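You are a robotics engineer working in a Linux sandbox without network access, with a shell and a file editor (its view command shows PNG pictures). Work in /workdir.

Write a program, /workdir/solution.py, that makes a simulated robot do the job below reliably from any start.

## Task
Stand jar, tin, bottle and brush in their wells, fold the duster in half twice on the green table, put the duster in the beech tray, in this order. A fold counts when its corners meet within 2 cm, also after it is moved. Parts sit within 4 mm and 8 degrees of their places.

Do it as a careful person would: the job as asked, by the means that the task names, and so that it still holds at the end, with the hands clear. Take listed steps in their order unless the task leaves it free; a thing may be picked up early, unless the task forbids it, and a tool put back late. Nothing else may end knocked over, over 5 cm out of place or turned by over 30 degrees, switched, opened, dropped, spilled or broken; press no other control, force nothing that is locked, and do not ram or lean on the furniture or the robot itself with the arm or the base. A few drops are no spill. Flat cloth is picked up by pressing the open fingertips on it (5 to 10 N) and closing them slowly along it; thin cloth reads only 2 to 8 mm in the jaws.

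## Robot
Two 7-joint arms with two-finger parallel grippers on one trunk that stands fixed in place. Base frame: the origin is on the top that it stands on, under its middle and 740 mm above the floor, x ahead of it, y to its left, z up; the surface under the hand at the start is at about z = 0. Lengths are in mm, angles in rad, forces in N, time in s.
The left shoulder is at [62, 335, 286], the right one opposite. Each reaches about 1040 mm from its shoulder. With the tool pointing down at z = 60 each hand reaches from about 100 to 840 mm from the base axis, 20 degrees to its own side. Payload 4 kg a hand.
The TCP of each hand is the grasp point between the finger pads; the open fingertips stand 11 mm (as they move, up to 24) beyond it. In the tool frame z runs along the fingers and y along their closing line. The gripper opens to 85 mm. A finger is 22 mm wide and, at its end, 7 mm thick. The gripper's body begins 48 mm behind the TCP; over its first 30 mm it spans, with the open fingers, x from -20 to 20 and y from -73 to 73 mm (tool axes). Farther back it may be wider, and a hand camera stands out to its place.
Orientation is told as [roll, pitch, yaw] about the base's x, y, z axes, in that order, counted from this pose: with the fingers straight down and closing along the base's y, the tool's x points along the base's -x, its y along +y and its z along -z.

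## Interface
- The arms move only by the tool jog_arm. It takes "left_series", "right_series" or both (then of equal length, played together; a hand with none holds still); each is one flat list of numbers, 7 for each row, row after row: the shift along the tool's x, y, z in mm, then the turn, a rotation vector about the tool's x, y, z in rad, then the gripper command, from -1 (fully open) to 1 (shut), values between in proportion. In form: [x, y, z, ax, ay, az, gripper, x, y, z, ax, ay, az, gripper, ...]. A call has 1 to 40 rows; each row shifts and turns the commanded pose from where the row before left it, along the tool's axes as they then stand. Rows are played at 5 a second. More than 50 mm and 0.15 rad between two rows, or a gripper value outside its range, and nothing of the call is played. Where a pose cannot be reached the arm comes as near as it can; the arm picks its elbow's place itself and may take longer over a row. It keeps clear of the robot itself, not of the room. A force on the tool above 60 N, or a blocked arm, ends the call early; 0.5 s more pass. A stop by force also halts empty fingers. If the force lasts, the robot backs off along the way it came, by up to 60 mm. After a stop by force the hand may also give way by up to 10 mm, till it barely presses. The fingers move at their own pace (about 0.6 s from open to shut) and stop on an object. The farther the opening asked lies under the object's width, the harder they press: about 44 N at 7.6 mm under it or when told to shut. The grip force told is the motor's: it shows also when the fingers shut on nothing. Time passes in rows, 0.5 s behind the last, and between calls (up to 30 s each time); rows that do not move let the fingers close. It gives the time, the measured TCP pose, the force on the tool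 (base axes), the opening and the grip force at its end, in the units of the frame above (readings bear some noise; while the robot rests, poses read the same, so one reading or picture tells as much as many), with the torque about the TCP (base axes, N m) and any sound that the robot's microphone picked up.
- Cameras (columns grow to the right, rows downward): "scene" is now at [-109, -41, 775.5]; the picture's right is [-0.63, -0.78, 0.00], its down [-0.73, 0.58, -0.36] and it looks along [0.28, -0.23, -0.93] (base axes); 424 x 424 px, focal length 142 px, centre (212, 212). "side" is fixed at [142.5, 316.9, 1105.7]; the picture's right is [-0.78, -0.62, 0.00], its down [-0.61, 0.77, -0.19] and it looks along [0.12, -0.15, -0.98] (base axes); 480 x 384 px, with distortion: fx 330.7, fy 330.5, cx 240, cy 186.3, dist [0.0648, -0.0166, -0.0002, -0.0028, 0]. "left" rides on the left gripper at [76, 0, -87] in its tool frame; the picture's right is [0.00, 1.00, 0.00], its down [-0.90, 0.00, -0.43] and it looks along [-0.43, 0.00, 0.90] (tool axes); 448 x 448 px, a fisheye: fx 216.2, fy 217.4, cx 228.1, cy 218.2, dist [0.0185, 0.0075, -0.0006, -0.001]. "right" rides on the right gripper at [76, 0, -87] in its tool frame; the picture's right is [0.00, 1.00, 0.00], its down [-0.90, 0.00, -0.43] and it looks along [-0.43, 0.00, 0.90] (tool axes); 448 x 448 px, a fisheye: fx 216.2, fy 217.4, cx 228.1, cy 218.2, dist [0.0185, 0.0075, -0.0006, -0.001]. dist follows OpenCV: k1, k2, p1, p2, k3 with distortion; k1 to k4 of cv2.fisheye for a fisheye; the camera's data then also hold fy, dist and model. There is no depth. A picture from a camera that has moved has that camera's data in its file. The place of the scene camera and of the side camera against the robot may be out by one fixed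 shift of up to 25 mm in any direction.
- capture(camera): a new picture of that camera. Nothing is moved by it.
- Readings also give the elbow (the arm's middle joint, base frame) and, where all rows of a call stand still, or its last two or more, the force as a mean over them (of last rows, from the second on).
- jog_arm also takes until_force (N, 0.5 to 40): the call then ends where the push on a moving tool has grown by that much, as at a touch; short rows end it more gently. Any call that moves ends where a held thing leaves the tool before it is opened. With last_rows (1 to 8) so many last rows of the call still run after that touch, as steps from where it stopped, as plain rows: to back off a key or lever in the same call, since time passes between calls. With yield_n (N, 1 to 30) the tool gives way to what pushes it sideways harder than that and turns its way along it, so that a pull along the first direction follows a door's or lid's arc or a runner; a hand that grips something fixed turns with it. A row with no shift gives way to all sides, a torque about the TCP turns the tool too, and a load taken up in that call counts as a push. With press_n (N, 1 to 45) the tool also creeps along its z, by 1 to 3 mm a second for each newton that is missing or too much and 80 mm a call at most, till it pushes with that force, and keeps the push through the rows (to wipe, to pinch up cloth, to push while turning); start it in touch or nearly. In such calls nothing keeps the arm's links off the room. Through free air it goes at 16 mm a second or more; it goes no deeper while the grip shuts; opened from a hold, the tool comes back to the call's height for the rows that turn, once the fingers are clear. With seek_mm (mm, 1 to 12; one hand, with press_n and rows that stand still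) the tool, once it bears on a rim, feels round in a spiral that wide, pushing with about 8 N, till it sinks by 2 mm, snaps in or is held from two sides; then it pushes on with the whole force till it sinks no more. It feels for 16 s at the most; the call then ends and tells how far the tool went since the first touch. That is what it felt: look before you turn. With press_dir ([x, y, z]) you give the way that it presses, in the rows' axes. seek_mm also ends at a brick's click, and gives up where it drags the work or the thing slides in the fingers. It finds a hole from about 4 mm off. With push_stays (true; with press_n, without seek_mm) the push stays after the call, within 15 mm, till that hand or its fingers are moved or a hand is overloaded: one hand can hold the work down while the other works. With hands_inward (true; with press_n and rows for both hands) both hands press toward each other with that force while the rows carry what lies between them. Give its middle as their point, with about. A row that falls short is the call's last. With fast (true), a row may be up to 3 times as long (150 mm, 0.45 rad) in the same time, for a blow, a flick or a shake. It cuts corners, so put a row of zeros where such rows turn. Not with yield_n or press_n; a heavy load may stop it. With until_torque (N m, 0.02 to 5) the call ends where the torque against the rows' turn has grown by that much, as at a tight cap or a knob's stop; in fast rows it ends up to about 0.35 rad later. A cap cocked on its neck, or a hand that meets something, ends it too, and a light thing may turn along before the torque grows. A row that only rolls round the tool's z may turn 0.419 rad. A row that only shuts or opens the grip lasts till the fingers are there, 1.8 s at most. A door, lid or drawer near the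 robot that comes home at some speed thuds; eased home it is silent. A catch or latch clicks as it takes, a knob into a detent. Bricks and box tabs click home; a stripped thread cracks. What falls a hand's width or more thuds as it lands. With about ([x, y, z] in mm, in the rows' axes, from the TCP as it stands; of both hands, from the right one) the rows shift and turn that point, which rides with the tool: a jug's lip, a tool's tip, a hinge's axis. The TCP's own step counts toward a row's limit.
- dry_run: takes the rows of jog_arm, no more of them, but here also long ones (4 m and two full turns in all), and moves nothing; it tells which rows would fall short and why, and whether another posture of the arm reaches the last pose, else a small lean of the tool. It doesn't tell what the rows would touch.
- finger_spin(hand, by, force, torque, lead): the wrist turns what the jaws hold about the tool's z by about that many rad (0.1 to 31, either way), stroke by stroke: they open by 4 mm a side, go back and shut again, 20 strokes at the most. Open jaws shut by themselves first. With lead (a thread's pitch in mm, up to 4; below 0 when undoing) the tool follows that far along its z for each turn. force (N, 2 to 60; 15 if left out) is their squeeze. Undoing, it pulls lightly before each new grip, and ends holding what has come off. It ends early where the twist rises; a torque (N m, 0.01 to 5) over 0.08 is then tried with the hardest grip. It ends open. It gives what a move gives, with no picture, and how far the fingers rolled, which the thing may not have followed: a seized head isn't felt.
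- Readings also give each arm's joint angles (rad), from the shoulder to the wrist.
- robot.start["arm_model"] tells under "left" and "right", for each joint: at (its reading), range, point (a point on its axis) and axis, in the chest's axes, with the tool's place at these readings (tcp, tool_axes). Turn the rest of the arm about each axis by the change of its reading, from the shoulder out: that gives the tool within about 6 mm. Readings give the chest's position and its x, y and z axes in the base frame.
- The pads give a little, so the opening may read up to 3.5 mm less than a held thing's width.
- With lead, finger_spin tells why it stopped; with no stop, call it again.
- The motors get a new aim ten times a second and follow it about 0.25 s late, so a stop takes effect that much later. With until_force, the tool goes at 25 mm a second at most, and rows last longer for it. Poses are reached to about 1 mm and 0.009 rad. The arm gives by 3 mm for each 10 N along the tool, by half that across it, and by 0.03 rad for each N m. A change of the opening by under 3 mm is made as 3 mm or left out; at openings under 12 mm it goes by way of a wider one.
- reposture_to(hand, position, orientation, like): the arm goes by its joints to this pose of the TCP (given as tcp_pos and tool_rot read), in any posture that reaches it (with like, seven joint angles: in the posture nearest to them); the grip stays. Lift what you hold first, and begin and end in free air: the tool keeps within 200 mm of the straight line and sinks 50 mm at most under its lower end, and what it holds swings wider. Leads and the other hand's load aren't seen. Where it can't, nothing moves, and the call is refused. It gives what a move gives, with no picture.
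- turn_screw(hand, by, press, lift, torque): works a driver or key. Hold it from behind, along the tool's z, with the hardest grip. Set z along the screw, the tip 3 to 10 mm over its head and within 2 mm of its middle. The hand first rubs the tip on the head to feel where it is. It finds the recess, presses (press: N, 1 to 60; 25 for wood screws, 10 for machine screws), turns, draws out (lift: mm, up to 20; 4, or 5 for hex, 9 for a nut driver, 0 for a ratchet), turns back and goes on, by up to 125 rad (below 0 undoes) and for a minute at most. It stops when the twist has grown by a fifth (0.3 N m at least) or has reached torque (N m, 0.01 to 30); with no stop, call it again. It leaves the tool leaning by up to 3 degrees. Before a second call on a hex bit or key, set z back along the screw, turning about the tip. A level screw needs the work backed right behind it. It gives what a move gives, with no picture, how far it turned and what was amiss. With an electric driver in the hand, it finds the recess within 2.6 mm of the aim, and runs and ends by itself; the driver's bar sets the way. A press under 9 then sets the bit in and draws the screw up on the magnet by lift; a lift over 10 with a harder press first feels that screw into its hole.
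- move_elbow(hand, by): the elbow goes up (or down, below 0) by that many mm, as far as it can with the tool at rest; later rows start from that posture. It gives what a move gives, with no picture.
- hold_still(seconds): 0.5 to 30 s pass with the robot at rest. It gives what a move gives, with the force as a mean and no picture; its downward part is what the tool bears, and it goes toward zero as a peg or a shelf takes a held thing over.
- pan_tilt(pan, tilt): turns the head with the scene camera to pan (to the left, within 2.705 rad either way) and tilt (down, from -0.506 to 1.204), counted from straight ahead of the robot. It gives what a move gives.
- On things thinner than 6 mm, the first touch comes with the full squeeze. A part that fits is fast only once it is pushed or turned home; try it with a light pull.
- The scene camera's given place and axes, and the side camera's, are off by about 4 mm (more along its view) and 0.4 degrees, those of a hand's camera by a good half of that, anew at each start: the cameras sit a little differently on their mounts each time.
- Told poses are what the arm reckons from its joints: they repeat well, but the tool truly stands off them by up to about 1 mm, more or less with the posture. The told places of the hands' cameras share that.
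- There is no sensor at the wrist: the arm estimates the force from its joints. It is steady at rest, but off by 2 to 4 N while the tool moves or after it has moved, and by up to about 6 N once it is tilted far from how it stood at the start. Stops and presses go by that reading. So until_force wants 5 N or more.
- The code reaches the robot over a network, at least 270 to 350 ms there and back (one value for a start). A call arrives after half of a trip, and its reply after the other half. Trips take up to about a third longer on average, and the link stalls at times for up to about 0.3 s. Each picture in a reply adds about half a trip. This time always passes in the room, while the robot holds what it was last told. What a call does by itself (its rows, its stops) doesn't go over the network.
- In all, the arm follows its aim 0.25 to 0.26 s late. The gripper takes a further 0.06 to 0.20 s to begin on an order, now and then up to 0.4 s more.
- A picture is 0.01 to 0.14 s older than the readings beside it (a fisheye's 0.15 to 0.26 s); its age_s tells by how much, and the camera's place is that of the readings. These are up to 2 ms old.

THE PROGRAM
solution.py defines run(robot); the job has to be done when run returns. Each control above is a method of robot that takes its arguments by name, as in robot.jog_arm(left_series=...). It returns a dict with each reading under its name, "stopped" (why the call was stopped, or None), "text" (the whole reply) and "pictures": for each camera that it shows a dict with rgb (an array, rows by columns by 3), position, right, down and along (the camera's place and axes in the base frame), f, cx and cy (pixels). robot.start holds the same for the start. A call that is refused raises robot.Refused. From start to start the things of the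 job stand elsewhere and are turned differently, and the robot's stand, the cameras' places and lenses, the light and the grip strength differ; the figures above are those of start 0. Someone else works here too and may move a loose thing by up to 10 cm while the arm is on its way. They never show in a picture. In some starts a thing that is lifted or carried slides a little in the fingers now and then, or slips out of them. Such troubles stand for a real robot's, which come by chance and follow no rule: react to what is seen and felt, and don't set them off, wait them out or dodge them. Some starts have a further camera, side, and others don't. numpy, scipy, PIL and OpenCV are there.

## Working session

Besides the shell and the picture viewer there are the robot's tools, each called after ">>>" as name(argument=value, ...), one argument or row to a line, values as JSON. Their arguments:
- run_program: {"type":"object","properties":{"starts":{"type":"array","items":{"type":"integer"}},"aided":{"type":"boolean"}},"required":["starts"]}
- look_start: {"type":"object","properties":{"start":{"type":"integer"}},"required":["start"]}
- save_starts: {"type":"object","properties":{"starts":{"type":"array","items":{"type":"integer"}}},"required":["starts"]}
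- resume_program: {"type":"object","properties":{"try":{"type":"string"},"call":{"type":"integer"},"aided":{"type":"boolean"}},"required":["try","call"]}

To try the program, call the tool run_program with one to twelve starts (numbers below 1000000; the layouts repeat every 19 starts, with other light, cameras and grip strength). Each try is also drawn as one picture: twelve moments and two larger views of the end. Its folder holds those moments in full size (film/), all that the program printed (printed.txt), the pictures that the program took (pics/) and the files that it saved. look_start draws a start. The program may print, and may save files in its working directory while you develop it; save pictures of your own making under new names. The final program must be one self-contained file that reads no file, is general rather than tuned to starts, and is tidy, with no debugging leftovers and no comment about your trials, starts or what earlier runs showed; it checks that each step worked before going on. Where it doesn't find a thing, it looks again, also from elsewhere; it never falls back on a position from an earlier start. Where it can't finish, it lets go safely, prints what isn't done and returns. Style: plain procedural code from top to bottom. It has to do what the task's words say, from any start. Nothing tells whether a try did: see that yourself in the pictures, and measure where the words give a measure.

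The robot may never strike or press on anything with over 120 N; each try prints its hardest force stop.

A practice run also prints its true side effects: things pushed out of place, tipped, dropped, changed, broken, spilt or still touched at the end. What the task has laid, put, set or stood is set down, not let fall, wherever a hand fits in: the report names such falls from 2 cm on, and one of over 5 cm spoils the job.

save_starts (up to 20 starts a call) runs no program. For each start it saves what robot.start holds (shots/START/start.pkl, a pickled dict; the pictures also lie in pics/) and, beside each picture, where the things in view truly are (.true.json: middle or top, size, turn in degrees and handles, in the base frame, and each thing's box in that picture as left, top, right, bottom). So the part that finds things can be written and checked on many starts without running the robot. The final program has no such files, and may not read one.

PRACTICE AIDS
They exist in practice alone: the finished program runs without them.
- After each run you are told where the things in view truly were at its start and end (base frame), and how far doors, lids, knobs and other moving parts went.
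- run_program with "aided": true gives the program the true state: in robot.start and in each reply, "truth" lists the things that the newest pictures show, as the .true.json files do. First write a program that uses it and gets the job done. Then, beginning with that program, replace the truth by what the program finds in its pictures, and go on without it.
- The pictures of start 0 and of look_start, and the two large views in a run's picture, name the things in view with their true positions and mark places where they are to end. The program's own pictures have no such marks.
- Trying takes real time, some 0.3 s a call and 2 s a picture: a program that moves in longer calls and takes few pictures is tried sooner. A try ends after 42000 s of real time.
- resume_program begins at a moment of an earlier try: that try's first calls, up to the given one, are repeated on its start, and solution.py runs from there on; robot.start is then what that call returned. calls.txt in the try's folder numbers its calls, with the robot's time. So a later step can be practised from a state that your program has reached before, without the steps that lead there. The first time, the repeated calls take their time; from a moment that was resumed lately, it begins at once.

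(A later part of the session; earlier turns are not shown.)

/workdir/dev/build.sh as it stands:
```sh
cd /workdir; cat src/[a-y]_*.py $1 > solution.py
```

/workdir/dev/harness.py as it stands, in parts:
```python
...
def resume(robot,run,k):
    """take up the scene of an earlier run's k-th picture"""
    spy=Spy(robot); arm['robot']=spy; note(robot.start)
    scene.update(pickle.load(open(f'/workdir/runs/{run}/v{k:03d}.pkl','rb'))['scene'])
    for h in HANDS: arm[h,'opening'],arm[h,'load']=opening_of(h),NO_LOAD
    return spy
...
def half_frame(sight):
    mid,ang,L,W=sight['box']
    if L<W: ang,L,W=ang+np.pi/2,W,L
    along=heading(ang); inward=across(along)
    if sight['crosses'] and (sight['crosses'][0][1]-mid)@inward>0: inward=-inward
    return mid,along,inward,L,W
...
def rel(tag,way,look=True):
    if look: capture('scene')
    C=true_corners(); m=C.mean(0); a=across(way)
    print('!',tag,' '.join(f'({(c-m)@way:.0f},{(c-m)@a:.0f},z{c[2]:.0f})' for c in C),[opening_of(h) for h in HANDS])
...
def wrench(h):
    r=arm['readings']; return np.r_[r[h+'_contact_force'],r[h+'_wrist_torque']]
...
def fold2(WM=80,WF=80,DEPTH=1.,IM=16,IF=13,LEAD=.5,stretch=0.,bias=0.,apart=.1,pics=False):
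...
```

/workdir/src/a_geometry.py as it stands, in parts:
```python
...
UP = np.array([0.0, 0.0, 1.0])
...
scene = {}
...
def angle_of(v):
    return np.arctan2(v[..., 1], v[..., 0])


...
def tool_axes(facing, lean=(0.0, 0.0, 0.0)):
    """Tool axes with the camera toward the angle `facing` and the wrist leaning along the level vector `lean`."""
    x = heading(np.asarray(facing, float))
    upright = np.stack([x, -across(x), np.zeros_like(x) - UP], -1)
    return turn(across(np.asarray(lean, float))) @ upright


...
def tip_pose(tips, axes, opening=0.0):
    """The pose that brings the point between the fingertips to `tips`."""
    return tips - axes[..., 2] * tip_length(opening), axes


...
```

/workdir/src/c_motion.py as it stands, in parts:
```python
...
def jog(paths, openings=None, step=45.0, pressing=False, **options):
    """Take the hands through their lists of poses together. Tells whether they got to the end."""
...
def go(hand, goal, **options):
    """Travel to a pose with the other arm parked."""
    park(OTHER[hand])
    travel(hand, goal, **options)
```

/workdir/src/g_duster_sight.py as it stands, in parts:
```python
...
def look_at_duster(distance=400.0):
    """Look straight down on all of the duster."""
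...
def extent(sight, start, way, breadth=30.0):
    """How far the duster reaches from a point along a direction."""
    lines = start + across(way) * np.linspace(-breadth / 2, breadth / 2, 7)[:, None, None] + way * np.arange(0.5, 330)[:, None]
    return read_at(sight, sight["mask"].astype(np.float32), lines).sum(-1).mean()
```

View /workdir/out/t.png

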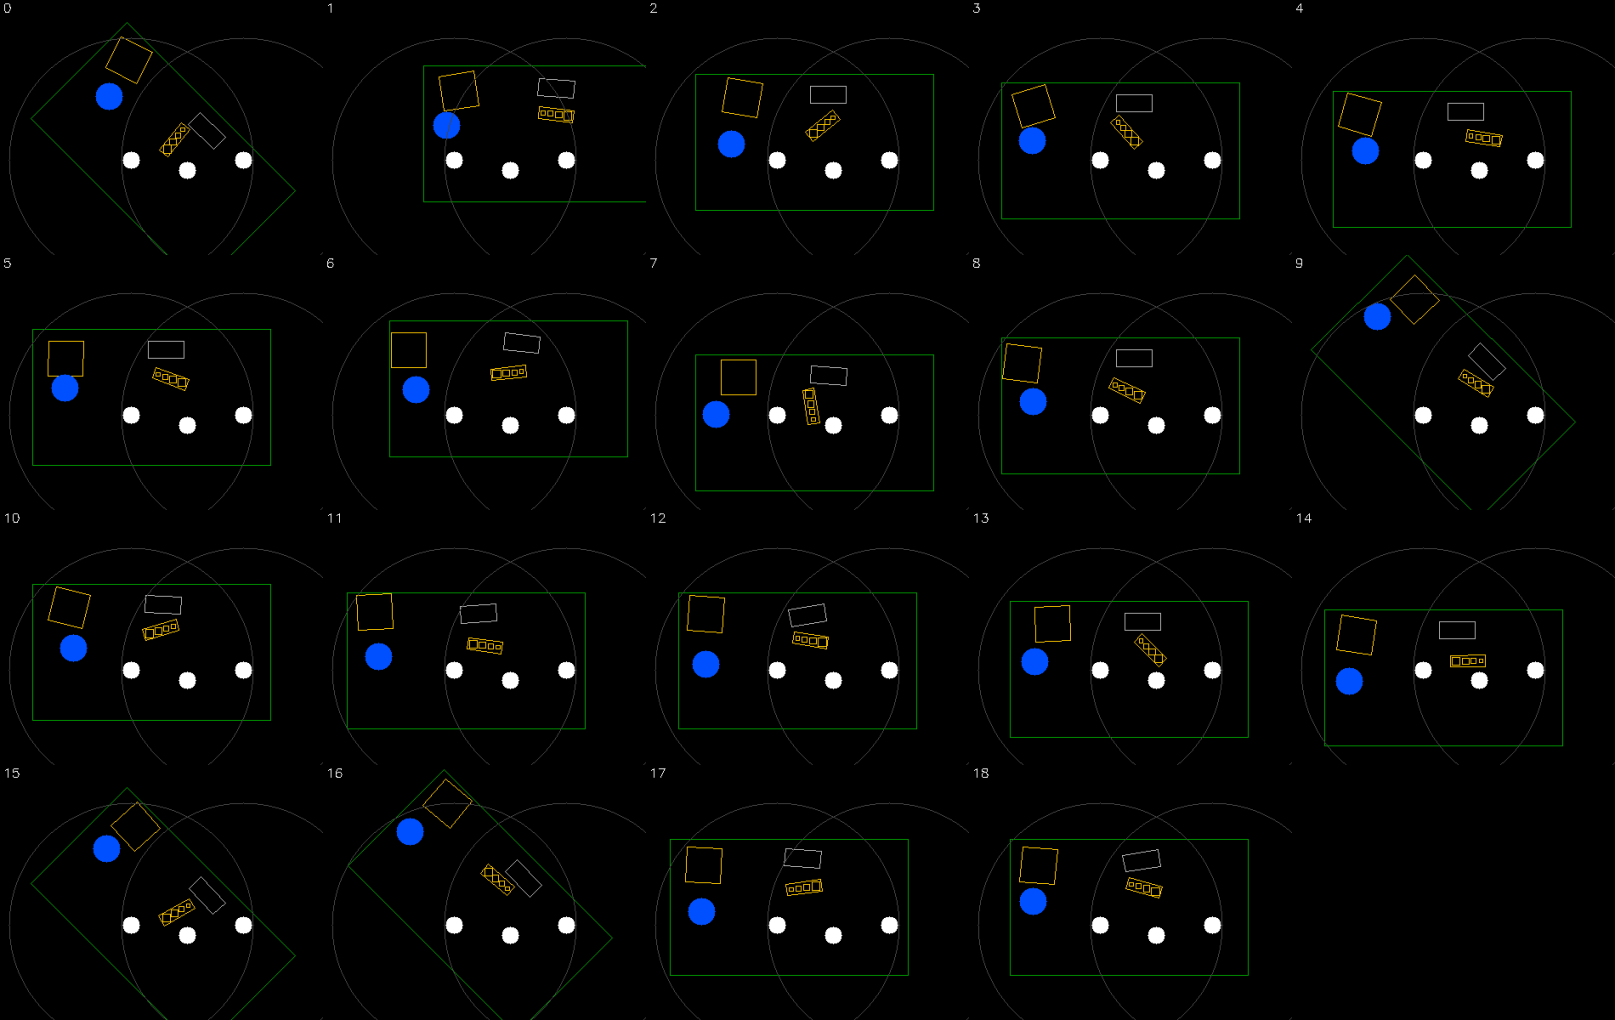

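```bash
cd /workdir; for r in 035_start14 035_start4 035_start5 035_start11 035_start2 035_start10 035_start1; do echo "--- $r"; sed -n '/== items/,$p' runs/$r/log.txt | grep -E 'out of reach|^pair|^hang|force on the tool' | sed -E 's/out of reach, approached as far as the arm can: //; s/\.0\b//g; s/jog_arm t=[0-9.]* //' | awk '/^pair|^hang/{p=$0;n=0;next} {if(n==0)print p; if(n<2)print substr($0,1,210); n++}' | head -18; done
```

```text
--- 035_start14
pair 6.24 184 [[356, -40, 0], [271, -203, 0]] -> [[139, -76, 11], [321, -44, 11]] [-0.17  0.98  0.  ]
   [104] ['left hand row 13 (row 13: joint 6, 7 at its end (1 is at the shoulder); short by 25 mm and 0.122 rad)']
   [105] ['left hand row 1 (row 1: joint 6, 7 at its end (1 is at the shoulder); short by 22 mm and 0.122 rad)']
pair 4.55 172 [[224, -211, 0], [331, -344, 0]] -> [[204, -80, 11], [376, -80, 11]] [0. 1. 0.]
   [128] ['left hand row 7 (row 7: the arm would meet the other arm; short by 17 mm and 0.087 rad)']
pair 4.34 206 [[276, -223, 0], [209, -336, 0]] -> [[187, -380, 11], [393, -380, 11]] [-0. -1.  0.]
taut 177 stopped in row 1 (left hand): the force on the tool changed by as much as was asked; the commanded pose now lies on the row's line, as far along as the tool got
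pair 4.29 180 [[206, -49, 0], [386, -60, 0]] -> [[200, -80, 11], [380, -80, 11]] [0. 1. 0.]
   [185] ['left hand row 16 (row 16: the arm would meet the other arm; short by 11 mm and 0.035 rad)']
pair 5.19 164 [[210, -77, 0], [374, -73, 0]] -> [[149, -74, 11], [311, -46, 11]] [-0.17  0.98  0.  ]
   [200] ['left hand row 12 (row 12: the arm would meet the other arm; short by 10 mm and 0 rad)']
   [202] ['left hand row 10 (row 10: the arm would meet the other arm; short by 18 mm and 0.052 rad)']
pair 6.1 152 [[131, -244, 0], [136, -394, 0]] -> [[175, -287, 11], [325, -313, 11]] [-0.17 -0.98  0.  ]
   [214] ['left hand row 7 (row 7: the arm would meet the other arm; short by 6 mm and 0 rad)']
   [217] ['left hand row 9 (row 9: the arm would meet the other arm; short by 7 mm and 0 rad)']
pair 5.58 152 [[132, -244, 0], [138, -395, 0]] -> [[175, -287, 11], [325, -313, 11]] [-0.17 -0.98  0.  ]
   [227] ['left hand row 6 (row 6: the arm would meet the other arm; short by 5 mm and 0 rad)']
   [230] ['left hand row 9 (row 9: the arm would meet the other arm; short by 5 mm and 0 rad)']
--- 035_start4
pair 4.65 196 [[284, -52, 0], [264, -247, 0]] -> [[332, 504, 11], [148, 436, 11]] [-0.34  0.94  0.  ]
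   [120] ['right hand row 1 (row 1: the arm would meet the other arm; short by 17 mm and 0 rad)']
   [121] ['right hand row 1 (row 1: the arm would meet the other arm; short by 39 mm and 0 rad)']
pair 7.63 111 [[313, -322, 0], [209, -360, 0]] -> [[240, -195, 11], [240, -305, 11]] [-1.  0.  0.]
   [215] ['right hand row 11 (row 11: the arm would meet the other arm; short by 22 mm and 0.122 rad)']
   [216] ['right hand row 1 (row 1: the arm would meet the other arm; short by 6 mm and 0 rad)']
pair 4.09 200 [[275, -215, 0], [345, -402, 0]] -> [[220, -170, 11], [420, -170, 11]] [0. 1. 0.]
   [237] ['left hand row 1 (row 1: the arm would meet the other arm; short by 13 mm and 0 rad)', 'stops so far: 1, the hardest at 60 N']
   [238] ['left hand row 1 (row 1: the arm would meet the other arm; short by 38 mm and 0 rad)', 'stops so far: 1, the hardest at 60 N']
pair 3.85 200 [[415, -312, 0], [399, -512, 0]] -> [[420, -470, 11], [220, -470, 11]] [-0. -1.  0.]
   [267] ['left hand row 16 (row 16: the arm would meet the other arm; short by 19 mm and 0.017 rad)', 'stops so far: 1, the hardest at 60 N']
pair 7.12 110 [[206, -354, 0], [310, -319, 0]] -> [[266, -120, 11], [374, -100, 11]] [-0.17  0.98  0.  ]
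   [312] ['left hand row 2 (row 2: the arm would meet the other arm; short by 26 mm and 0.087 rad)', 'stops so far: 1, the hardest at 60 N']
   [313] ['left hand row 1 (row 1: the arm would meet the other arm; short by 16 mm and 0.052 rad)', 'stops so far: 1, the hardest at 60 N']
pair 6.68 120 [[348, -338, 0], [406, -445, 0]] -> [[308, 400, 11], [412, 340, 11]] [0.5  0.87 0.  ]
   [373] move_elbow t=1252.1 ['right hand row 1', 'stops so far: 1, the hardest at 60 N']
   [374] move_elbow t=1253.2 ['right hand row 1', 'stops so far: 1, the hardest at 60 N']
pair 3.5 192 [[258, 410, 0], [176, 237, 0]] -> [[396, 510, 11], [204, 510, 11]] [0. 1. 0.]
--- 035_start5
pair 3.24 206 [[400, -194, 0], [346, -293, 0]] -> [[228, -79, 11], [192, -281, 11]] [-0.98  0.17  0.  ]
   [116] ['left hand row 37 (row 37: the arm would meet the other arm; short by 7 mm and 0 rad)']
   [119] ['left hand row 7 (row 7: the arm would meet the other arm; short by 7 mm and 0.017 rad)']
pair 2.54 206 [[317, -283, 0], [506, -282, 0]] -> [[249, -358, 11], [451, -322, 11]] [ 0.17 -0.98  0.  ]
   [241] ['left hand row 8 (row 8: the arm would meet the other arm; short by 25 mm and 0 rad)']
   [242] ['left hand row 1 (row 1: the arm would meet the other arm; short by 14 mm and 0 rad)']
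--- 035_start11
pair 1.31 200 [[419, -73, 0], [393, -271, 0]] -> [[230, -30, 11], [430, -30, 11]] [0. 1. 0.]
   [168] ['left hand row 11 (row 11: the arm would meet the other arm; short by 14 mm and 0.07 rad)']
pair 2.77 206 [[223, -271, 0], [424, -293, 0]] -> [[229, -328, 11], [431, -292, 11]] [ 0.17 -0.98  0.  ]
   [178] ['left hand row 1 (row 1: the arm would meet the other arm; short by 18 mm and 0.017 rad)']
   [179] ['left hand row 1 (row 1: the arm would meet the other arm; short by 32 mm and 0 rad)']
pair 3.27 180 [[268, -143, 0], [248, -322, 0]] -> [[186, -41, 11], [154, -219, 11]] [-0.98  0.17  0.  ]
   [302] ['left hand row 32 (row 32: the arm would meet the other arm; short by 22 mm and 0.017 rad)']
   [303] ['left hand row 1 (row 1: the arm would meet the other arm; short by 31 mm and 0 rad)']
pair 1.97 206 [[264, -151, 0], [246, -324, 0]] -> [[227, -330, 11], [433, -330, 11]] [-0. -1.  0.]
taut 177 stopped in row 1 (right hand): the force on the tool changed by as much as was asked; the commanded pose now lies on the row's line, as far along as the tool got
--- 035_start2
hang right 0.21 [ 99. 553.   0.] -> [[377, -30, 446], [460, -500, 11]]
   [167] ['right hand row 21 (row 21: the arm would meet the other arm; short by 4 mm and 0 rad)']
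   [168] ['right hand row 1 (row 1: the arm would meet the other arm; short by 34 mm and 0 rad)']
hang right 0.36 [102. 559.   0.] -> [[440, -22, 446], [440, -500, 11]]
   [182] ['right hand row 22 (row 22: the arm would meet the other arm; short by 44 mm and 0.052 rad)']
   [185] ['right hand row 11 (row 11: the arm would meet the other arm; short by 7 mm and 0 rad)']
hang right 0.22 [106. 536.   0.] -> [[420, -22, 446], [420, -500, 11]]
   [197] ['right hand row 20 (row 20: the arm would meet the other arm; short by 44 mm and 0.052 rad)']
   [200] ['right hand row 11 (row 11: the arm would meet the other arm; short by 4 mm and 0 rad)']
hang right 0.09 [117. 532.   0.] -> [[440, -22, 446], [440, -500, 11]]
   [213] ['right hand row 20 (row 20: the arm would meet the other arm; short by 29 mm and 0.035 rad)']
   [214] ['right hand row 1 (row 1: the arm would meet the other arm; short by 29 mm and 0 rad)']
hang right 0.22 [103. 544.   0.] -> [[463, -30, 446], [380, -500, 11]]
   [228] ['right hand row 21 (row 21: the arm would meet the other arm; short by 38 mm and 0.052 rad)']
   [229] ['right hand row 1 (row 1: the arm would meet the other arm; short by 37 mm and 0 rad)']
hang right 0.13 [105. 542.   0.] -> [[440, -22, 446], [440, -500, 11]]
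   [243] ['right hand row 21 (row 21: the arm would meet the other arm; short by 35 mm and 0.035 rad)']
   [244] ['right hand row 1 (row 1: the arm would meet the other arm; short by 39 mm and 0 rad)']
--- 035_start10
pair 6.38 108 [[321, -130, 0], [231, -186, 0]] -> [[220, -106, 11], [220, -214, 11]] [-1.  0.  0.]
   [97] ['stops so far: 1, the hardest at 77 N', 'stopped in row 2 (right hand): the force on the tool passed its limit at 77 N (the readings are from after the stop) (hand on the other arm); the commanded pose
pair 4.14 206 [[175, -48, 0], [192, -220, 0]] -> [[220, -57, 11], [220, -263, 11]] [-1.  0.  0.]
taut 186 stopped in row 1 (right hand): the force on the tool changed by as much as was asked; the commanded pose now lies on the row's line, as far along as the tool got
pair 2.87 206 [[196, -71, 0], [200, -237, 0]] -> [[220, -57, 11], [220, -263, 11]] [-1.  0.  0.]
taut 175 stopped in row 1 (right hand): the force on the tool changed by as much as was asked; the commanded pose now lies on the row's line, as far along as the tool got
pair 2.71 206 [[199, -77, 0], [202, -253, 0]] -> [[220, -57, 11], [220, -263, 11]] [-1.  0.  0.]
taut 177 stopped in row 1 (right hand): the force on the tool changed by as much as was asked; the commanded pose now lies on the row's line, as far along as the tool got
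pair 2.59 206 [[204, -78, 0], [212, -252, 0]] -> [[220, -57, 11], [220, -263, 11]] [-1.  0.  0.]
taut 181 stopped in row 1 (right hand): the force on the tool changed by as much as was asked; the commanded pose now lies on the row's line, as far along as the tool got
pair 2.26 206 [[203, -73, 0], [210, -248, 0]] -> [[220, -57, 11], [220, -263, 11]] [-1.  0.  0.]
taut 196 stopped in row 1 (right hand): the force on the tool changed by as much as was asked; the commanded pose now lies on the row's line, as far along as the tool got
--- 035_start1
pair 1.65 206 [[435, 21, 0], [284, -78, 0]] -> [[568, 81, 11], [532, -121, 11]] [ 0.98 -0.17  0.  ]
taut 194 stopped in row 1 (left hand): the force on the tool changed by as much as was asked; the commanded pose now lies on the row's line, as far along as the tool got
```

```bash
cd /workdir; cat > dev/x23.py <<'EOF'
X,Y=np.eye(3)[:2]; Z0=np.zeros(3)
def run(robot):
    spy=resume(robot,'045_start11',12); spy.quiet=True
    sight=look_at_duster(340.); mid,along,inward,L,W=half_frame(sight); along=along*np.sign(along[1])
    fold=mid+inward*extent(sight,mid,inward); rel('before',Y); keep=scene['solids'].pop('duster')
    R=lambda s,i,z: tip_pose(fold+along*s-inward*i+UP*z,tool_axes(angle_of(inward)),80.)
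    go('right',R(0,8,60),opening=80.,lowest=80.)
    def S(tag): rel(f'{tag} F{wrench("right")[2]}',Y)
    jog({'right':[R(0,8,20),R(0,8,1)]},pressing=True,step=5.); S('press'); jog({'right':[R(0,8,25)]}); S('up')
    for s in (-90,90):
        jog({'right':[R(s,8,25),R(s,8,1),R(s,8,25)]},step=5.); S(f'press {s}')
    for s in (0,-90,90):
        jog({'right':[R(s,22,25),R(s,22,8),R(s,2,3),R(s,2,25)]},step=5.); S(f'wipe {s}')
    scene['solids']['duster']=keep
    fold2(IF=10,IM=16,stretch=4,LEAD=.7)
EOF
sh dev/build.sh "dev/harness.py dev/x23.py"
```

```text
(no output)
```

>>> resume_program(
  try="045_start11",
  call=185,
  aided=true,
)

```text
start 11: the program crashed; ended at 639 s after 39 calls; force stops 0; side effects: flannel is still touched; picture: runs/061_start11/film.png
truly, at the start (base frame, mm): oak holder middle [202.0, 147.0, 14.0], turned -98.0 degrees; beeswax jar middle [367.0, 343.0, 27.0], turned -50.0 degrees; polish tin middle [367.0, 101.0, 43.0], turned 75.0 degrees; oil bottle middle [447.0, 40.0, 15.0], turned -172.0 degrees; stubby brush middle [394.0, 178.0, 53.0], turned -104.0 degrees; duster middle [140.0, 775.0, 23.0], its own corners [[94.0, 778.0, 1.0], [145.0, 854.0, 5.0], [211.0, 844.0, 2.0], [98.0, 695.0, 4.0]], 17% lying open; green table top [115.0, 260.0, 0.0], turned 90.0 degrees; beech tray top [399.0, 795.0, 4.0], turned 92.0 degrees; polish board middle [389.0, 184.0, 4.0], turned 94.0 degrees; beech tray middle [399.0, 795.0, 13.0], turned 92.0 degrees
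truly, at the end (base frame, mm): oak holder middle [203.0, 147.0, 14.0], turned -98.0 degrees; beeswax jar middle [212.0, 215.0, 35.0], turned 76.0 degrees; polish tin middle [205.0, 161.0, 43.0], turned 111.0 degrees; oil bottle middle [198.0, 112.0, 50.0], turned 174.0 degrees; stubby brush middle [192.0, 69.0, 53.0], turned -82.0 degrees; duster middle [382.0, -4.0, 6.0], its own corners [[314.0, -86.0, 2.0], [316.0, -83.0, 4.0], [306.0, -71.0, 1.0], [316.0, -82.0, 1.0]], 25% lying open; green table top [115.0, 260.0, 0.0], turned 90.0 degrees; beech tray top [399.0, 795.0, 4.0], turned 92.0 degrees; polish board middle [389.0, 184.0, 4.0], turned 94.0 degrees
re_to(hand=hand, position=goal[0].tolist(), orientation=angles.tolist(),
         ~~~~~~~~~~~~~~~~~~~~~~~~~^^^^^^^^^^^^^^^^^^^^^^^^^^^^^^^^^^^^^^^^^^^^^^^^^^^^^^^^^^^^^^^^^^^
                                   like=joint_angles(hand, goal).tolist()))
                                   ^^^^^^^^^^^^^^^^^^^^^^^^^^^^^^^^^^^^^^^
  File "solution.py", line 1910, in g
    r=f(**k); s.n+=1
           ~~~~~~~~~~~~^^
Refused: it found no way there; nothing moved

The above exception was the direct cause of the following exception:

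Traceback (most recent call last):
  File "solution.py", line 2120, in run
    fold2(IF=10,IM=16,stretch=4,LEAD=.7)
    ~~~~~^^^^^^^^^^^^^^^^^^^^^^^^^^^^^^^
  File "solution.py", line 2101, in fold2
    finish(along,mid+along*(run-40))
    ~~~~~~^^^^^^^^^^^^^^^^^^^^^^^^^^
  File "solution.py", line 2084, in finish
    choose_parks(); expect_duster(middle); s=look_at_duster(340.); closeup(s['box'][0],'quarter',dist=250,half=120); save_crops(4)
                                             ~~~~~~~~~~~~~~^^^^^^
  File "solution.py", line 1383, in look_at_duster
    sight = read_duster(look_at(middle, distance + 40 * attempt, [hand for hand in HANDS if (hand, "mount") in scene]), middle)
                        ~~~~~~~^^^^^^^^^^^^^^^^^^^^^^^^^^^^^^^^^^^^^^^^^^^^^^^^^^^^^^^^^^^^^^^^^^^^^^^^^^^^^^^^^^^^^^^
  File "solution.py", line 588, in look_at
    go(hand, pose, opening=None if len(arm[hand, "load"]) else 85.0)
    ~~^^^^^^^^^^^^^^^^^^^^^^^^^^^^^^^^^^^^^^^^^^^^^^^^^^^^^^^^^^^^^^
  File "solution.py", line 464, in go
    park(OTHER[hand])
    ~~~~^^^^^^^^^^^^^
  File "solution.py", line 458, in park
    travel(hand, scene["park"][hand])
    ~~~~~~^^^^^^^^^^^^^^^^^^^^^^^^^^^
  File "solution.py", line 398, in travel
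    sort_joints(hand)
    ~~~~~~~~~~~^^^^^^
  File "solution.py", line 423, in sort_joints
    reposture(hand, pose)
    ~~~~~~~~~^^^^^^^^^^^^
  File "solution.py", line 441, in reposture
    raise Trouble(f"the {hand} hand cannot get there: {refusal}") from refusal
<run_path>.Trouble: the left hand cannot get there: it found no way there; nothing moved
```

```bash
cd /workdir; cut -c1-230 runs/061_start11/log.txt; grep -n "reposture_to\|^3[0-9]\| 3[0-9] " runs/061_start11/calls.txt | tail -12 | cut -c1-160
```

```text
sight v001 t=529 area 0.53 whole True [(1.02, [315.0, -275.0]), (1.02, [314.0, -10.0])]
   true [[298.0, -302.0, 1.0], [292.0, -297.0, 1.0], [290.0, 14.0, 10.0], [297.0, 11.0, 1.0]] 0.53 gaps [8, 316, 311, 313, 308, 12]
! before (-158,-4,z1) (-154,2,z1) (158,4,z10) (154,-3,z1) [14.4, 84.7]
! press F3.2 (-158,-3,z1) (-154,2,z1) (158,4,z10) (154,-2,z1) [14.4, 80.2]
! up F-1.3 (-158,-4,z1) (-154,2,z1) (158,4,z10) (154,-2,z1) [14.4, 80.2]
! press -90 F-1.7 (-158,-4,z1) (-154,2,z1) (158,4,z10) (154,-2,z1) [14.4, 80.2]
! press 90 F-2.7 (-158,-4,z1) (-154,2,z1) (158,4,z10) (154,-3,z1) [14.4, 80.2]
! wipe 0 F-0.6 (-158,-0,z1) (-152,2,z2) (156,-0,z10) (154,-1,z1) [14.4, 80.2]
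! wipe -90 F-1.3 (-158,-4,z1) (-151,-2,z2) (155,4,z10) (154,2,z1) [14.4, 80.2]
! wipe 90 F-0.9 (-158,-4,z1) (-151,-2,z2) (155,4,z10) (154,2,z1) [14.4, 80.2]
sight v010 t=591 area 0.53 whole True [(1.02, [330.0, -277.0]), (1.02, [324.0, -13.0])]
   true [[306.0, -303.0, 1.0], [304.0, -296.0, 2.0], [298.0, 10.0, 10.0], [300.0, 9.0, 1.0]] 0.51 gaps [7, 313, 306, 312, 305, 9]
! air [6.1, 3.0] (-2,-1,z12) (-8,-2,z23) (11,5,z17) (-0,-1,z14) [6.1, 3.0]
   [33] jog_arm t=631.4 ['left hand out of reach, approached as far as the arm can: row 14 (row 14: joint 4, 7 at its end (1 is at the shoulder); short by 11.0 mm and 0.035 rad)']
   [35] jog_arm t=635.0 ['right hand out of reach, approached as far as the arm can: row 2 (row 2: joint 3, 6 at its end (1 is at the shoulder); short by 21.0 mm and 0.0 rad)']
! released (-6,-1,z2) (-3,-3,z4) (10,7,z1) (-2,-3,z1) [20.1, 20.1]
!   max 17 [4, 17, 16, 5, 3, 15]
   [37] jog_arm t=637.4 ['left hand out of reach, approached as far as the arm can: row 3 (row 3: the arm would meet the other arm; short by 19.0 mm and 0.0 rad)']
   [38] jog_arm t=638.6 ['left hand out of reach, approached as far as the arm can: row 1 (row 1: the arm would meet the other arm; short by 40.0 mm and 0.0 rad)']
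sort left [-0.48, 0.661, -1.089, 2.508, -0.105, -0.096, 2.843]
1:1 8.5 s reposture_to
2:2 16.1 s reposture_to
30:30 94.6 s capture
31:31 97.8 s jog_arm
32:32 99.3 s jog_arm
33:33 100.6 s jog_arm
34:34 104.8 s jog_arm
35:35 105.2 s capture
36:36 107.3 s jog_arm
37:37 107.7 s capture
38:38 110.2 s jog_arm
39:39 110.5 s capture
```

```bash
cd /workdir; cp -r src dev/src_old1; cat src/f_items.py | sed -n '/^def calibrate/,/^def [a-z_]*(/p' | head -40; sed -n '/^def stand_in_wells/,$p' src/f_items.py; grep -n "^def " src/f_items.py
```

```text
def calibrate(hand):
    """Find how the hand's camera sits on its mount, from two opposite views of the holder."""
    if (hand, "mount") in scene:
        return
    looks = [look_at_holder(hand, spin) for spin in (-1.4, 1.4)]
    terms = [np.c_[view["tool"], -np.eye(3, 2)] for view, _, _ in looks] + [0.05 * np.eye(3, 5)]
    targets = [UP * HOLDER_TOP - found for _, found, _ in looks] + [np.zeros(3)]
    solution = np.linalg.lstsq(np.concatenate(terms), np.concatenate(targets), rcond=None)[0]
    print("mount", hand, solution.round(1))  # DEBUG
    if norm(solution[:3]) > 12:
        raise Trouble("the two views of the holder do not agree")
    scene[hand, "mount"] = solution[:3]
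    move_holder(solution[3:], looks[0][2] + wrap(looks[1][2] - looks[0][2]) / 2)


def item_hull(name, grip):
def stand_in_wells():
    """Stand the four things in their wells, in their order."""
    failures = 0
    for _ in range(24):
        try:
            if not scene.get("surveyed"):
                survey()
                scene["surveyed"] = True
            waiting = [name for name in BANDS if not in_well(name)]
            if not waiting:
                return
            move_item(waiting[0])
        except Trouble as trouble:
            failures, scene["surveyed"] = failures + 1, False
            print(f"Looking again: {trouble}.")
            free_hands()
            if failures > 8:
                break
    raise Trouble("not all four things could be stood in their wells")
8:def look_at_holder(hand, spin=None):
22:def calibrate(hand):
37:def item_hull(name, grip):
43:def lying_frames(axes, sign):
48:def grips_of(name, leans):
60:def grip_pose(foot, frames, grip):
64:def grip_cost(hand, name, poses, opening):
73:def free_spots(name):
87:def plan_move(name, hands, goals, lying=False):
109:def well_cost(name):
115:def plan_for(name, hands=HANDS):
127:def nudge_item(name, hand):
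151:def look_at_item(name, hand):
164:def pick_item(name, plan):
187:def check_hold(name, hand):
192:def foot_height(plan):
198:def release_item(name, hand, foot, axis):
206:def set_on_felt(name, plan):
215:def stand_in_well(name, plan):
249:def check_well(name, hand):
259:def move_item(name):
278:def free_hands():
297:def stand_in_wells():
```

```bash
cd /workdir; ls; wc -l src/*.py dev/harness.py; cat src/a_geometry.py src/b_model.py
```

```text
__pycache__
dev
log.txt
out
pics
runs
shots
solution.py
src
start0
   107 src/a_geometry.py
   145 src/b_model.py
   213 src/c_motion.py
   209 src/d_vision.py
   260 src/e_survey.py
   315 src/f_items.py
   150 src/g_duster_sight.py
   281 src/h_duster_moves.py
   219 src/i_duster.py
   206 dev/harness.py
  2105 total
"""Stand four things in their wells, fold the duster twice and lay it in the tray.

Lengths are in mm, angles in rad, places in the robot's base frame.
A pose is a pair: the TCP and the matrix of the tool's axes.
"""
import itertools
import math

import cv2
import numpy as np
from scipy import ndimage
from scipy.optimize import least_squares, minimize
from scipy.spatial.transform import Rotation

HANDS = ("left", "right")
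OTHER = {"left": "right", "right": "left"}
SIDE = {"left": 1, "right": -1}
UP = np.array([0.0, 0.0, 1.0])
TOOL_DOWN = np.diag([-1.0, 1.0, -1.0])

# The robot: shoulders, the lengths of upper arm, forearm and hand, and balls (x, y, z, radius) that cover the head's mast.
SHOULDER = {"left": np.array([60.0, 330.0, 286.0]), "right": np.array([60.0, -330.0, 286.0])}
UPPER_ARM, FOREARM, HAND = 420.8, 314.3, 309.5
MAST = np.array([[0, 0, 20, 54], [45, 0, 90, 42], [0, 0, 80, 48], [-55, 0, 90, 42], [-110, 0, 100, 48], [-100, 0, 750, 80]]
                + [[8 - 0.19 * z, 0, z, 32] for z in range(140, 700, 40)])
CAMERA_AT = np.array([76.0, 0.0, -87.0])
NO_LOAD = np.zeros((0, 3))

# What the program knows while it runs: the robot's state and the things that it has found.
arm = {}
scene = {}


class Trouble(Exception):
    """A step did not work."""


# ---------------------------------------------------------------- geometry

def norm(v):
    return np.linalg.norm(v, axis=-1)


def unit(v):
    v = np.asarray(v, float)
    return v / (norm(v)[..., None] + 1e-12)


def at_height(p, z=0.0):
    """The points p, set to the height z."""
    p = np.asarray(p, float)
    return np.concatenate([p[..., :2], np.zeros_like(p[..., :1]) + np.asarray(z)[..., None]], -1)


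def heading(angle):
    """The level unit vector at this angle from the base's x."""
    return np.stack([np.cos(angle), np.sin(angle), np.zeros_like(angle, float)], -1)


def angle_of(v):
    return np.arctan2(v[..., 1], v[..., 0])


def across(v):
    """v turned a quarter turn to the left."""
    return np.cross(UP, v)


def wrap(angle):
    return (angle + np.pi) % (2 * np.pi) - np.pi


def turn(vector):
    """The matrices of these rotation vectors."""
    vector = np.asarray(vector, float)
    return Rotation.from_rotvec(vector.reshape(-1, 3)).as_matrix().reshape(vector.shape + (3,))


def turn_between(a, b):
    """The rotation vector, in a's axes, that takes the axes a to the axes b."""
    return Rotation.from_matrix(a.T @ b).as_rotvec()


def tool_axes(facing, lean=(0.0, 0.0, 0.0)):
    """Tool axes with the camera toward the angle `facing` and the wrist leaning along the level vector `lean`."""
    x = heading(np.asarray(facing, float))
    upright = np.stack([x, -across(x), np.zeros_like(x) - UP], -1)
    return turn(across(np.asarray(lean, float))) @ upright


def tip_length(opening):
    """How far the fingertips stand beyond the TCP."""
    return 24.0 - 13.0 * (opening / 85.0) ** 2.3


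def tip_pose(tips, axes, opening=0.0):
    """The pose that brings the point between the fingertips to `tips`."""
    return tips - axes[..., 2] * tip_length(opening), axes


def box_distance(points, box):
    """The level distance of points from a box (middle, angle, length, width); below 0 inside."""
    middle, angle, length, width = box
    offset = np.asarray(points)[..., :2] - middle[:2]
    along = np.abs(offset @ heading(angle)[:2]) - length / 2
    beside = np.abs(offset @ across(heading(angle))[:2]) - width / 2
    return np.hypot(np.maximum(along, 0), np.maximum(beside, 0)) + np.minimum(np.maximum(along, beside), 0)


# ---------------------------------------------------------------- the arms' shape and reach

def elbow_and_wrist(hand, pose):
    """Where elbow and wrist stand at this pose when the elbow is up."""
    position, axes = pose
    wrist = position - HAND * axes[..., 2]
    span = np.clip(norm(wrist - SHOULDER[hand]), 150.0, UPPER_ARM + FOREARM - 0.1)[..., None]
    toward = unit(wrist - SHOULDER[hand])
    along = (UPPER_ARM ** 2 - FOREARM ** 2 + span ** 2) / (2 * span)
    upward = unit(UP - toward * toward[..., 2:])
    return SHOULDER[hand] + toward * along + upward * np.sqrt(np.maximum(UPPER_ARM ** 2 - along ** 2, 0)), wrist


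def joint_angles(hand, pose):
    """The seven joint angles at this pose when the elbow is up."""
    elbow, wrist = elbow_and_wrist(hand, pose)
    bearing = angle_of(wrist - SHOULDER[hand])
    outward = heading(bearing)
    upper, fore = elbow - SHOULDER[hand], unit(wrist - elbow)
    lift = np.arctan2(np.sum(upper * outward, -1), upper[..., 2])
    slope = np.arctan2(np.sum(fore * outward, -1), fore[..., 2]) % (2 * np.pi)
    frame = np.stack([np.cross(across(outward), fore), across(outward), fore], -2)
    local = frame @ (pose[1] * [-1, -1, 1])
    bend = np.arccos(np.clip(local[..., 2, 2], -1, 1))
    twist = np.arctan2(local[..., 1, 2], local[..., 0, 2])
    roll = np.arctan2(local[..., 2, 1], -local[..., 2, 0])
    back = np.abs(twist) > np.pi / 2
    twist, bend, roll = wrap(twist + np.pi * back), np.where(back, -bend, bend), wrap(roll + np.pi * back)
    side = SIDE[hand]
    return np.stack([-side * bearing, lift, 0 * lift, slope - lift, side * twist, bend, side * roll], -1)


def strain(hand, pose):
    """0 for a pose that the arm holds with ease, 1 and more for one that it should not try."""
    position, axes = pose
    elbow, wrist = elbow_and_wrist(hand, pose)
    span = norm(wrist - SHOULDER[hand])
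    bearing = angle_of(wrist - SHOULDER[hand])
    bend = np.arccos(np.clip(np.sum(unit(wrist - elbow) * axes[..., 2], -1), -1, 1))
    spin = np.abs(wrap(facing_of(axes) - bearing))
    limits = [(span - 670) / 52, (310 - span) / 52, (bend - 1.65) / 0.3, (spin - 2.2) / 0.55,
              (np.abs(bearing) - 2.0) / 0.5, (200 - norm((wrist - SHOULDER[hand])[..., :2])) / 70,
              (160 - norm((position - SHOULDER[hand])[..., :2])) / 45]
    return np.maximum(np.max(limits, axis=0), 0) ** 2


def lean_of(axes):
    """The level vector along which the wrist leans, as long as the lean's angle."""
    back = -axes[..., 2]
    return unit(at_height(back)) * np.arccos(np.clip(back[..., 2:], -1, 1))


def facing_of(axes):
    """The angle toward which the camera would stand if the tool did not lean."""
    back, x = -axes[..., 2], axes[..., 0]
    return angle_of(x - back * x[..., 2:] / (1 + back[..., 2:]))


def arm_balls(hand, pose):
    """Balls that cover the arm at this pose: their middles and radii."""
    position, axes = pose
    elbow, wrist = elbow_and_wrist(hand, pose)
    shoulder = SHOULDER[hand] + 0 * wrist
    links = [shoulder - UP * z for z in (240, 160, 80)]
    links += [shoulder + (elbow - shoulder) * s for s in np.linspace(0, 1, 6)]
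    links += [elbow + (wrist - elbow) * s for s in (0.25, 0.5, 0.75, 1)]
    parts = np.array([[0, 0, -245, 46], [0, 0, -180, 42], [0, 0, -120, 40], [80, 0, -101, 22], [62, 25, -155, 26],
                      [62, -25, -155, 26], [-40, 0, -101, 24], [0, 44, -62, 28], [0, -44, -62, 28], [0, 0, 0, 24]], float)
    middles = np.concatenate([np.stack(links, -2), in_base(pose, parts[:, :3])], -2)
    return middles, np.concatenate([np.full(len(links), 50.0), parts[:, 3]])


def in_base(pose, points):
    """Points of the tool's frame in the base frame."""
    return pose[0][..., None, :] + points @ np.swapaxes(pose[1], -1, -2)


def distances(these, those):
    """The distance of each of these points from each of those."""
    squares = np.sum(these ** 2, -1)[..., :, None] + np.sum(those ** 2, -1)[..., None, :]
    return np.sqrt(np.maximum(squares - 2 * these @ np.swapaxes(those, -1, -2), 0))


def arm_gap(hand, pose, other_pose):
    """The least gap between this arm and the other one."""
    mine, my_radii = arm_balls(hand, pose)
    theirs, their_radii = arm_balls(OTHER[hand], other_pose)
    return np.min(distances(mine, theirs) - my_radii[:, None] - their_radii, axis=(-1, -2))


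def room_gap(hand, pose):
    """The least gap between the arm and the mast, its own foot, or the room beyond the table's back and ends."""
    middles, radii = arm_balls(hand, pose)
    middle, angle, length, width = scene["table"]
    front = -across(heading(angle))
    gaps = [np.min(distances(middles, MAST[:, :3]) - MAST[:, 3], -1) - radii,
            (middles - middle) @ front + width / 2 + 30 - radii,
            length / 2 + 280 - np.abs((middles - middle) @ heading(angle)) - radii]
    own = norm((middles[..., 13:, :] - SHOULDER[hand])[..., :2]) - 50 - radii[13:]
    return np.minimum(np.min(gaps, axis=(0, -1)), np.min(own, -1))


def feet_gap(points):
    """The level distance of points from the feet of the arms and of the mast."""
    return np.min([norm((points - foot)[..., :2]) - 55 for foot in (*SHOULDER.values(), MAST[0, :3], MAST[3, :3])], 0)


def hand_hull(opening):
    """Points all over the outside of the hand, in the tool's frame; the fingertips come first."""
    half, tip = opening / 2, tip_length(opening)
    outline = [(half, tip, 11), (half + 7, tip, 11), (half + 8, tip - 18, 11), (half + 13, tip - 35, 14),
               (half + 30, tip - 45, 17), (half / 2 + 52, -52, 17), (72, -78, 17), (half, tip - 35, 17),
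               (20, -48, 20), (0, -48, 20), (38, -105, 20)]
    points = [(x * a, y * b, z) for y, z, x in outline for a in (-1, 1) for b in (-1, 1)]
    parts = [(65, 12, -84), (98, 12, -96), (88, 12, -120), (55, 16, -82), (-56, 18, -82), (-56, 18, -121),
             (82, 46, -138), (82, 46, -172), (40, 46, -138)]
    points += [(x, y * b, z) for x, y, z in parts for b in (-1, 0, 1)]
    points += [(46 * math.cos(a), 46 * math.sin(a), z) for a in np.arange(8) * np.pi / 4 for z in (-150, -200, -250)]
    return np.array(points, float)


def things_gap(points, leave_out=()):
    """The least gap between these points and the things on the table."""
    gap = np.full(points.shape[:-1], 300.0)
    for name, (box, height) in scene["solids"].items():
        if name not in leave_out:
            level, above = box_distance(points, box), points[..., 2] - height
            if name == "tray":
                level = np.maximum(level, -5 - level)
            outside = np.hypot(np.maximum(level, 0), np.maximum(above, 0))
            gap = np.minimum(gap, outside + np.minimum(np.maximum(level, above), 0))
    return gap.min(-1)


def tight(gap, least, ample):
    """0 for an ample gap, 1 and more for one that is too small."""
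    return np.maximum((ample - gap) / (ample - least), 0) ** 2


def pose_cost(hand, pose):
    """How hard a pose is for one arm while the other is parked; from 1 on it should not be tried."""
    return (strain(hand, pose) + tight(room_gap(hand, pose), 15, 60)
            + tight(arm_gap(hand, pose, scene["park"][OTHER[hand]]), 25, 80))
```

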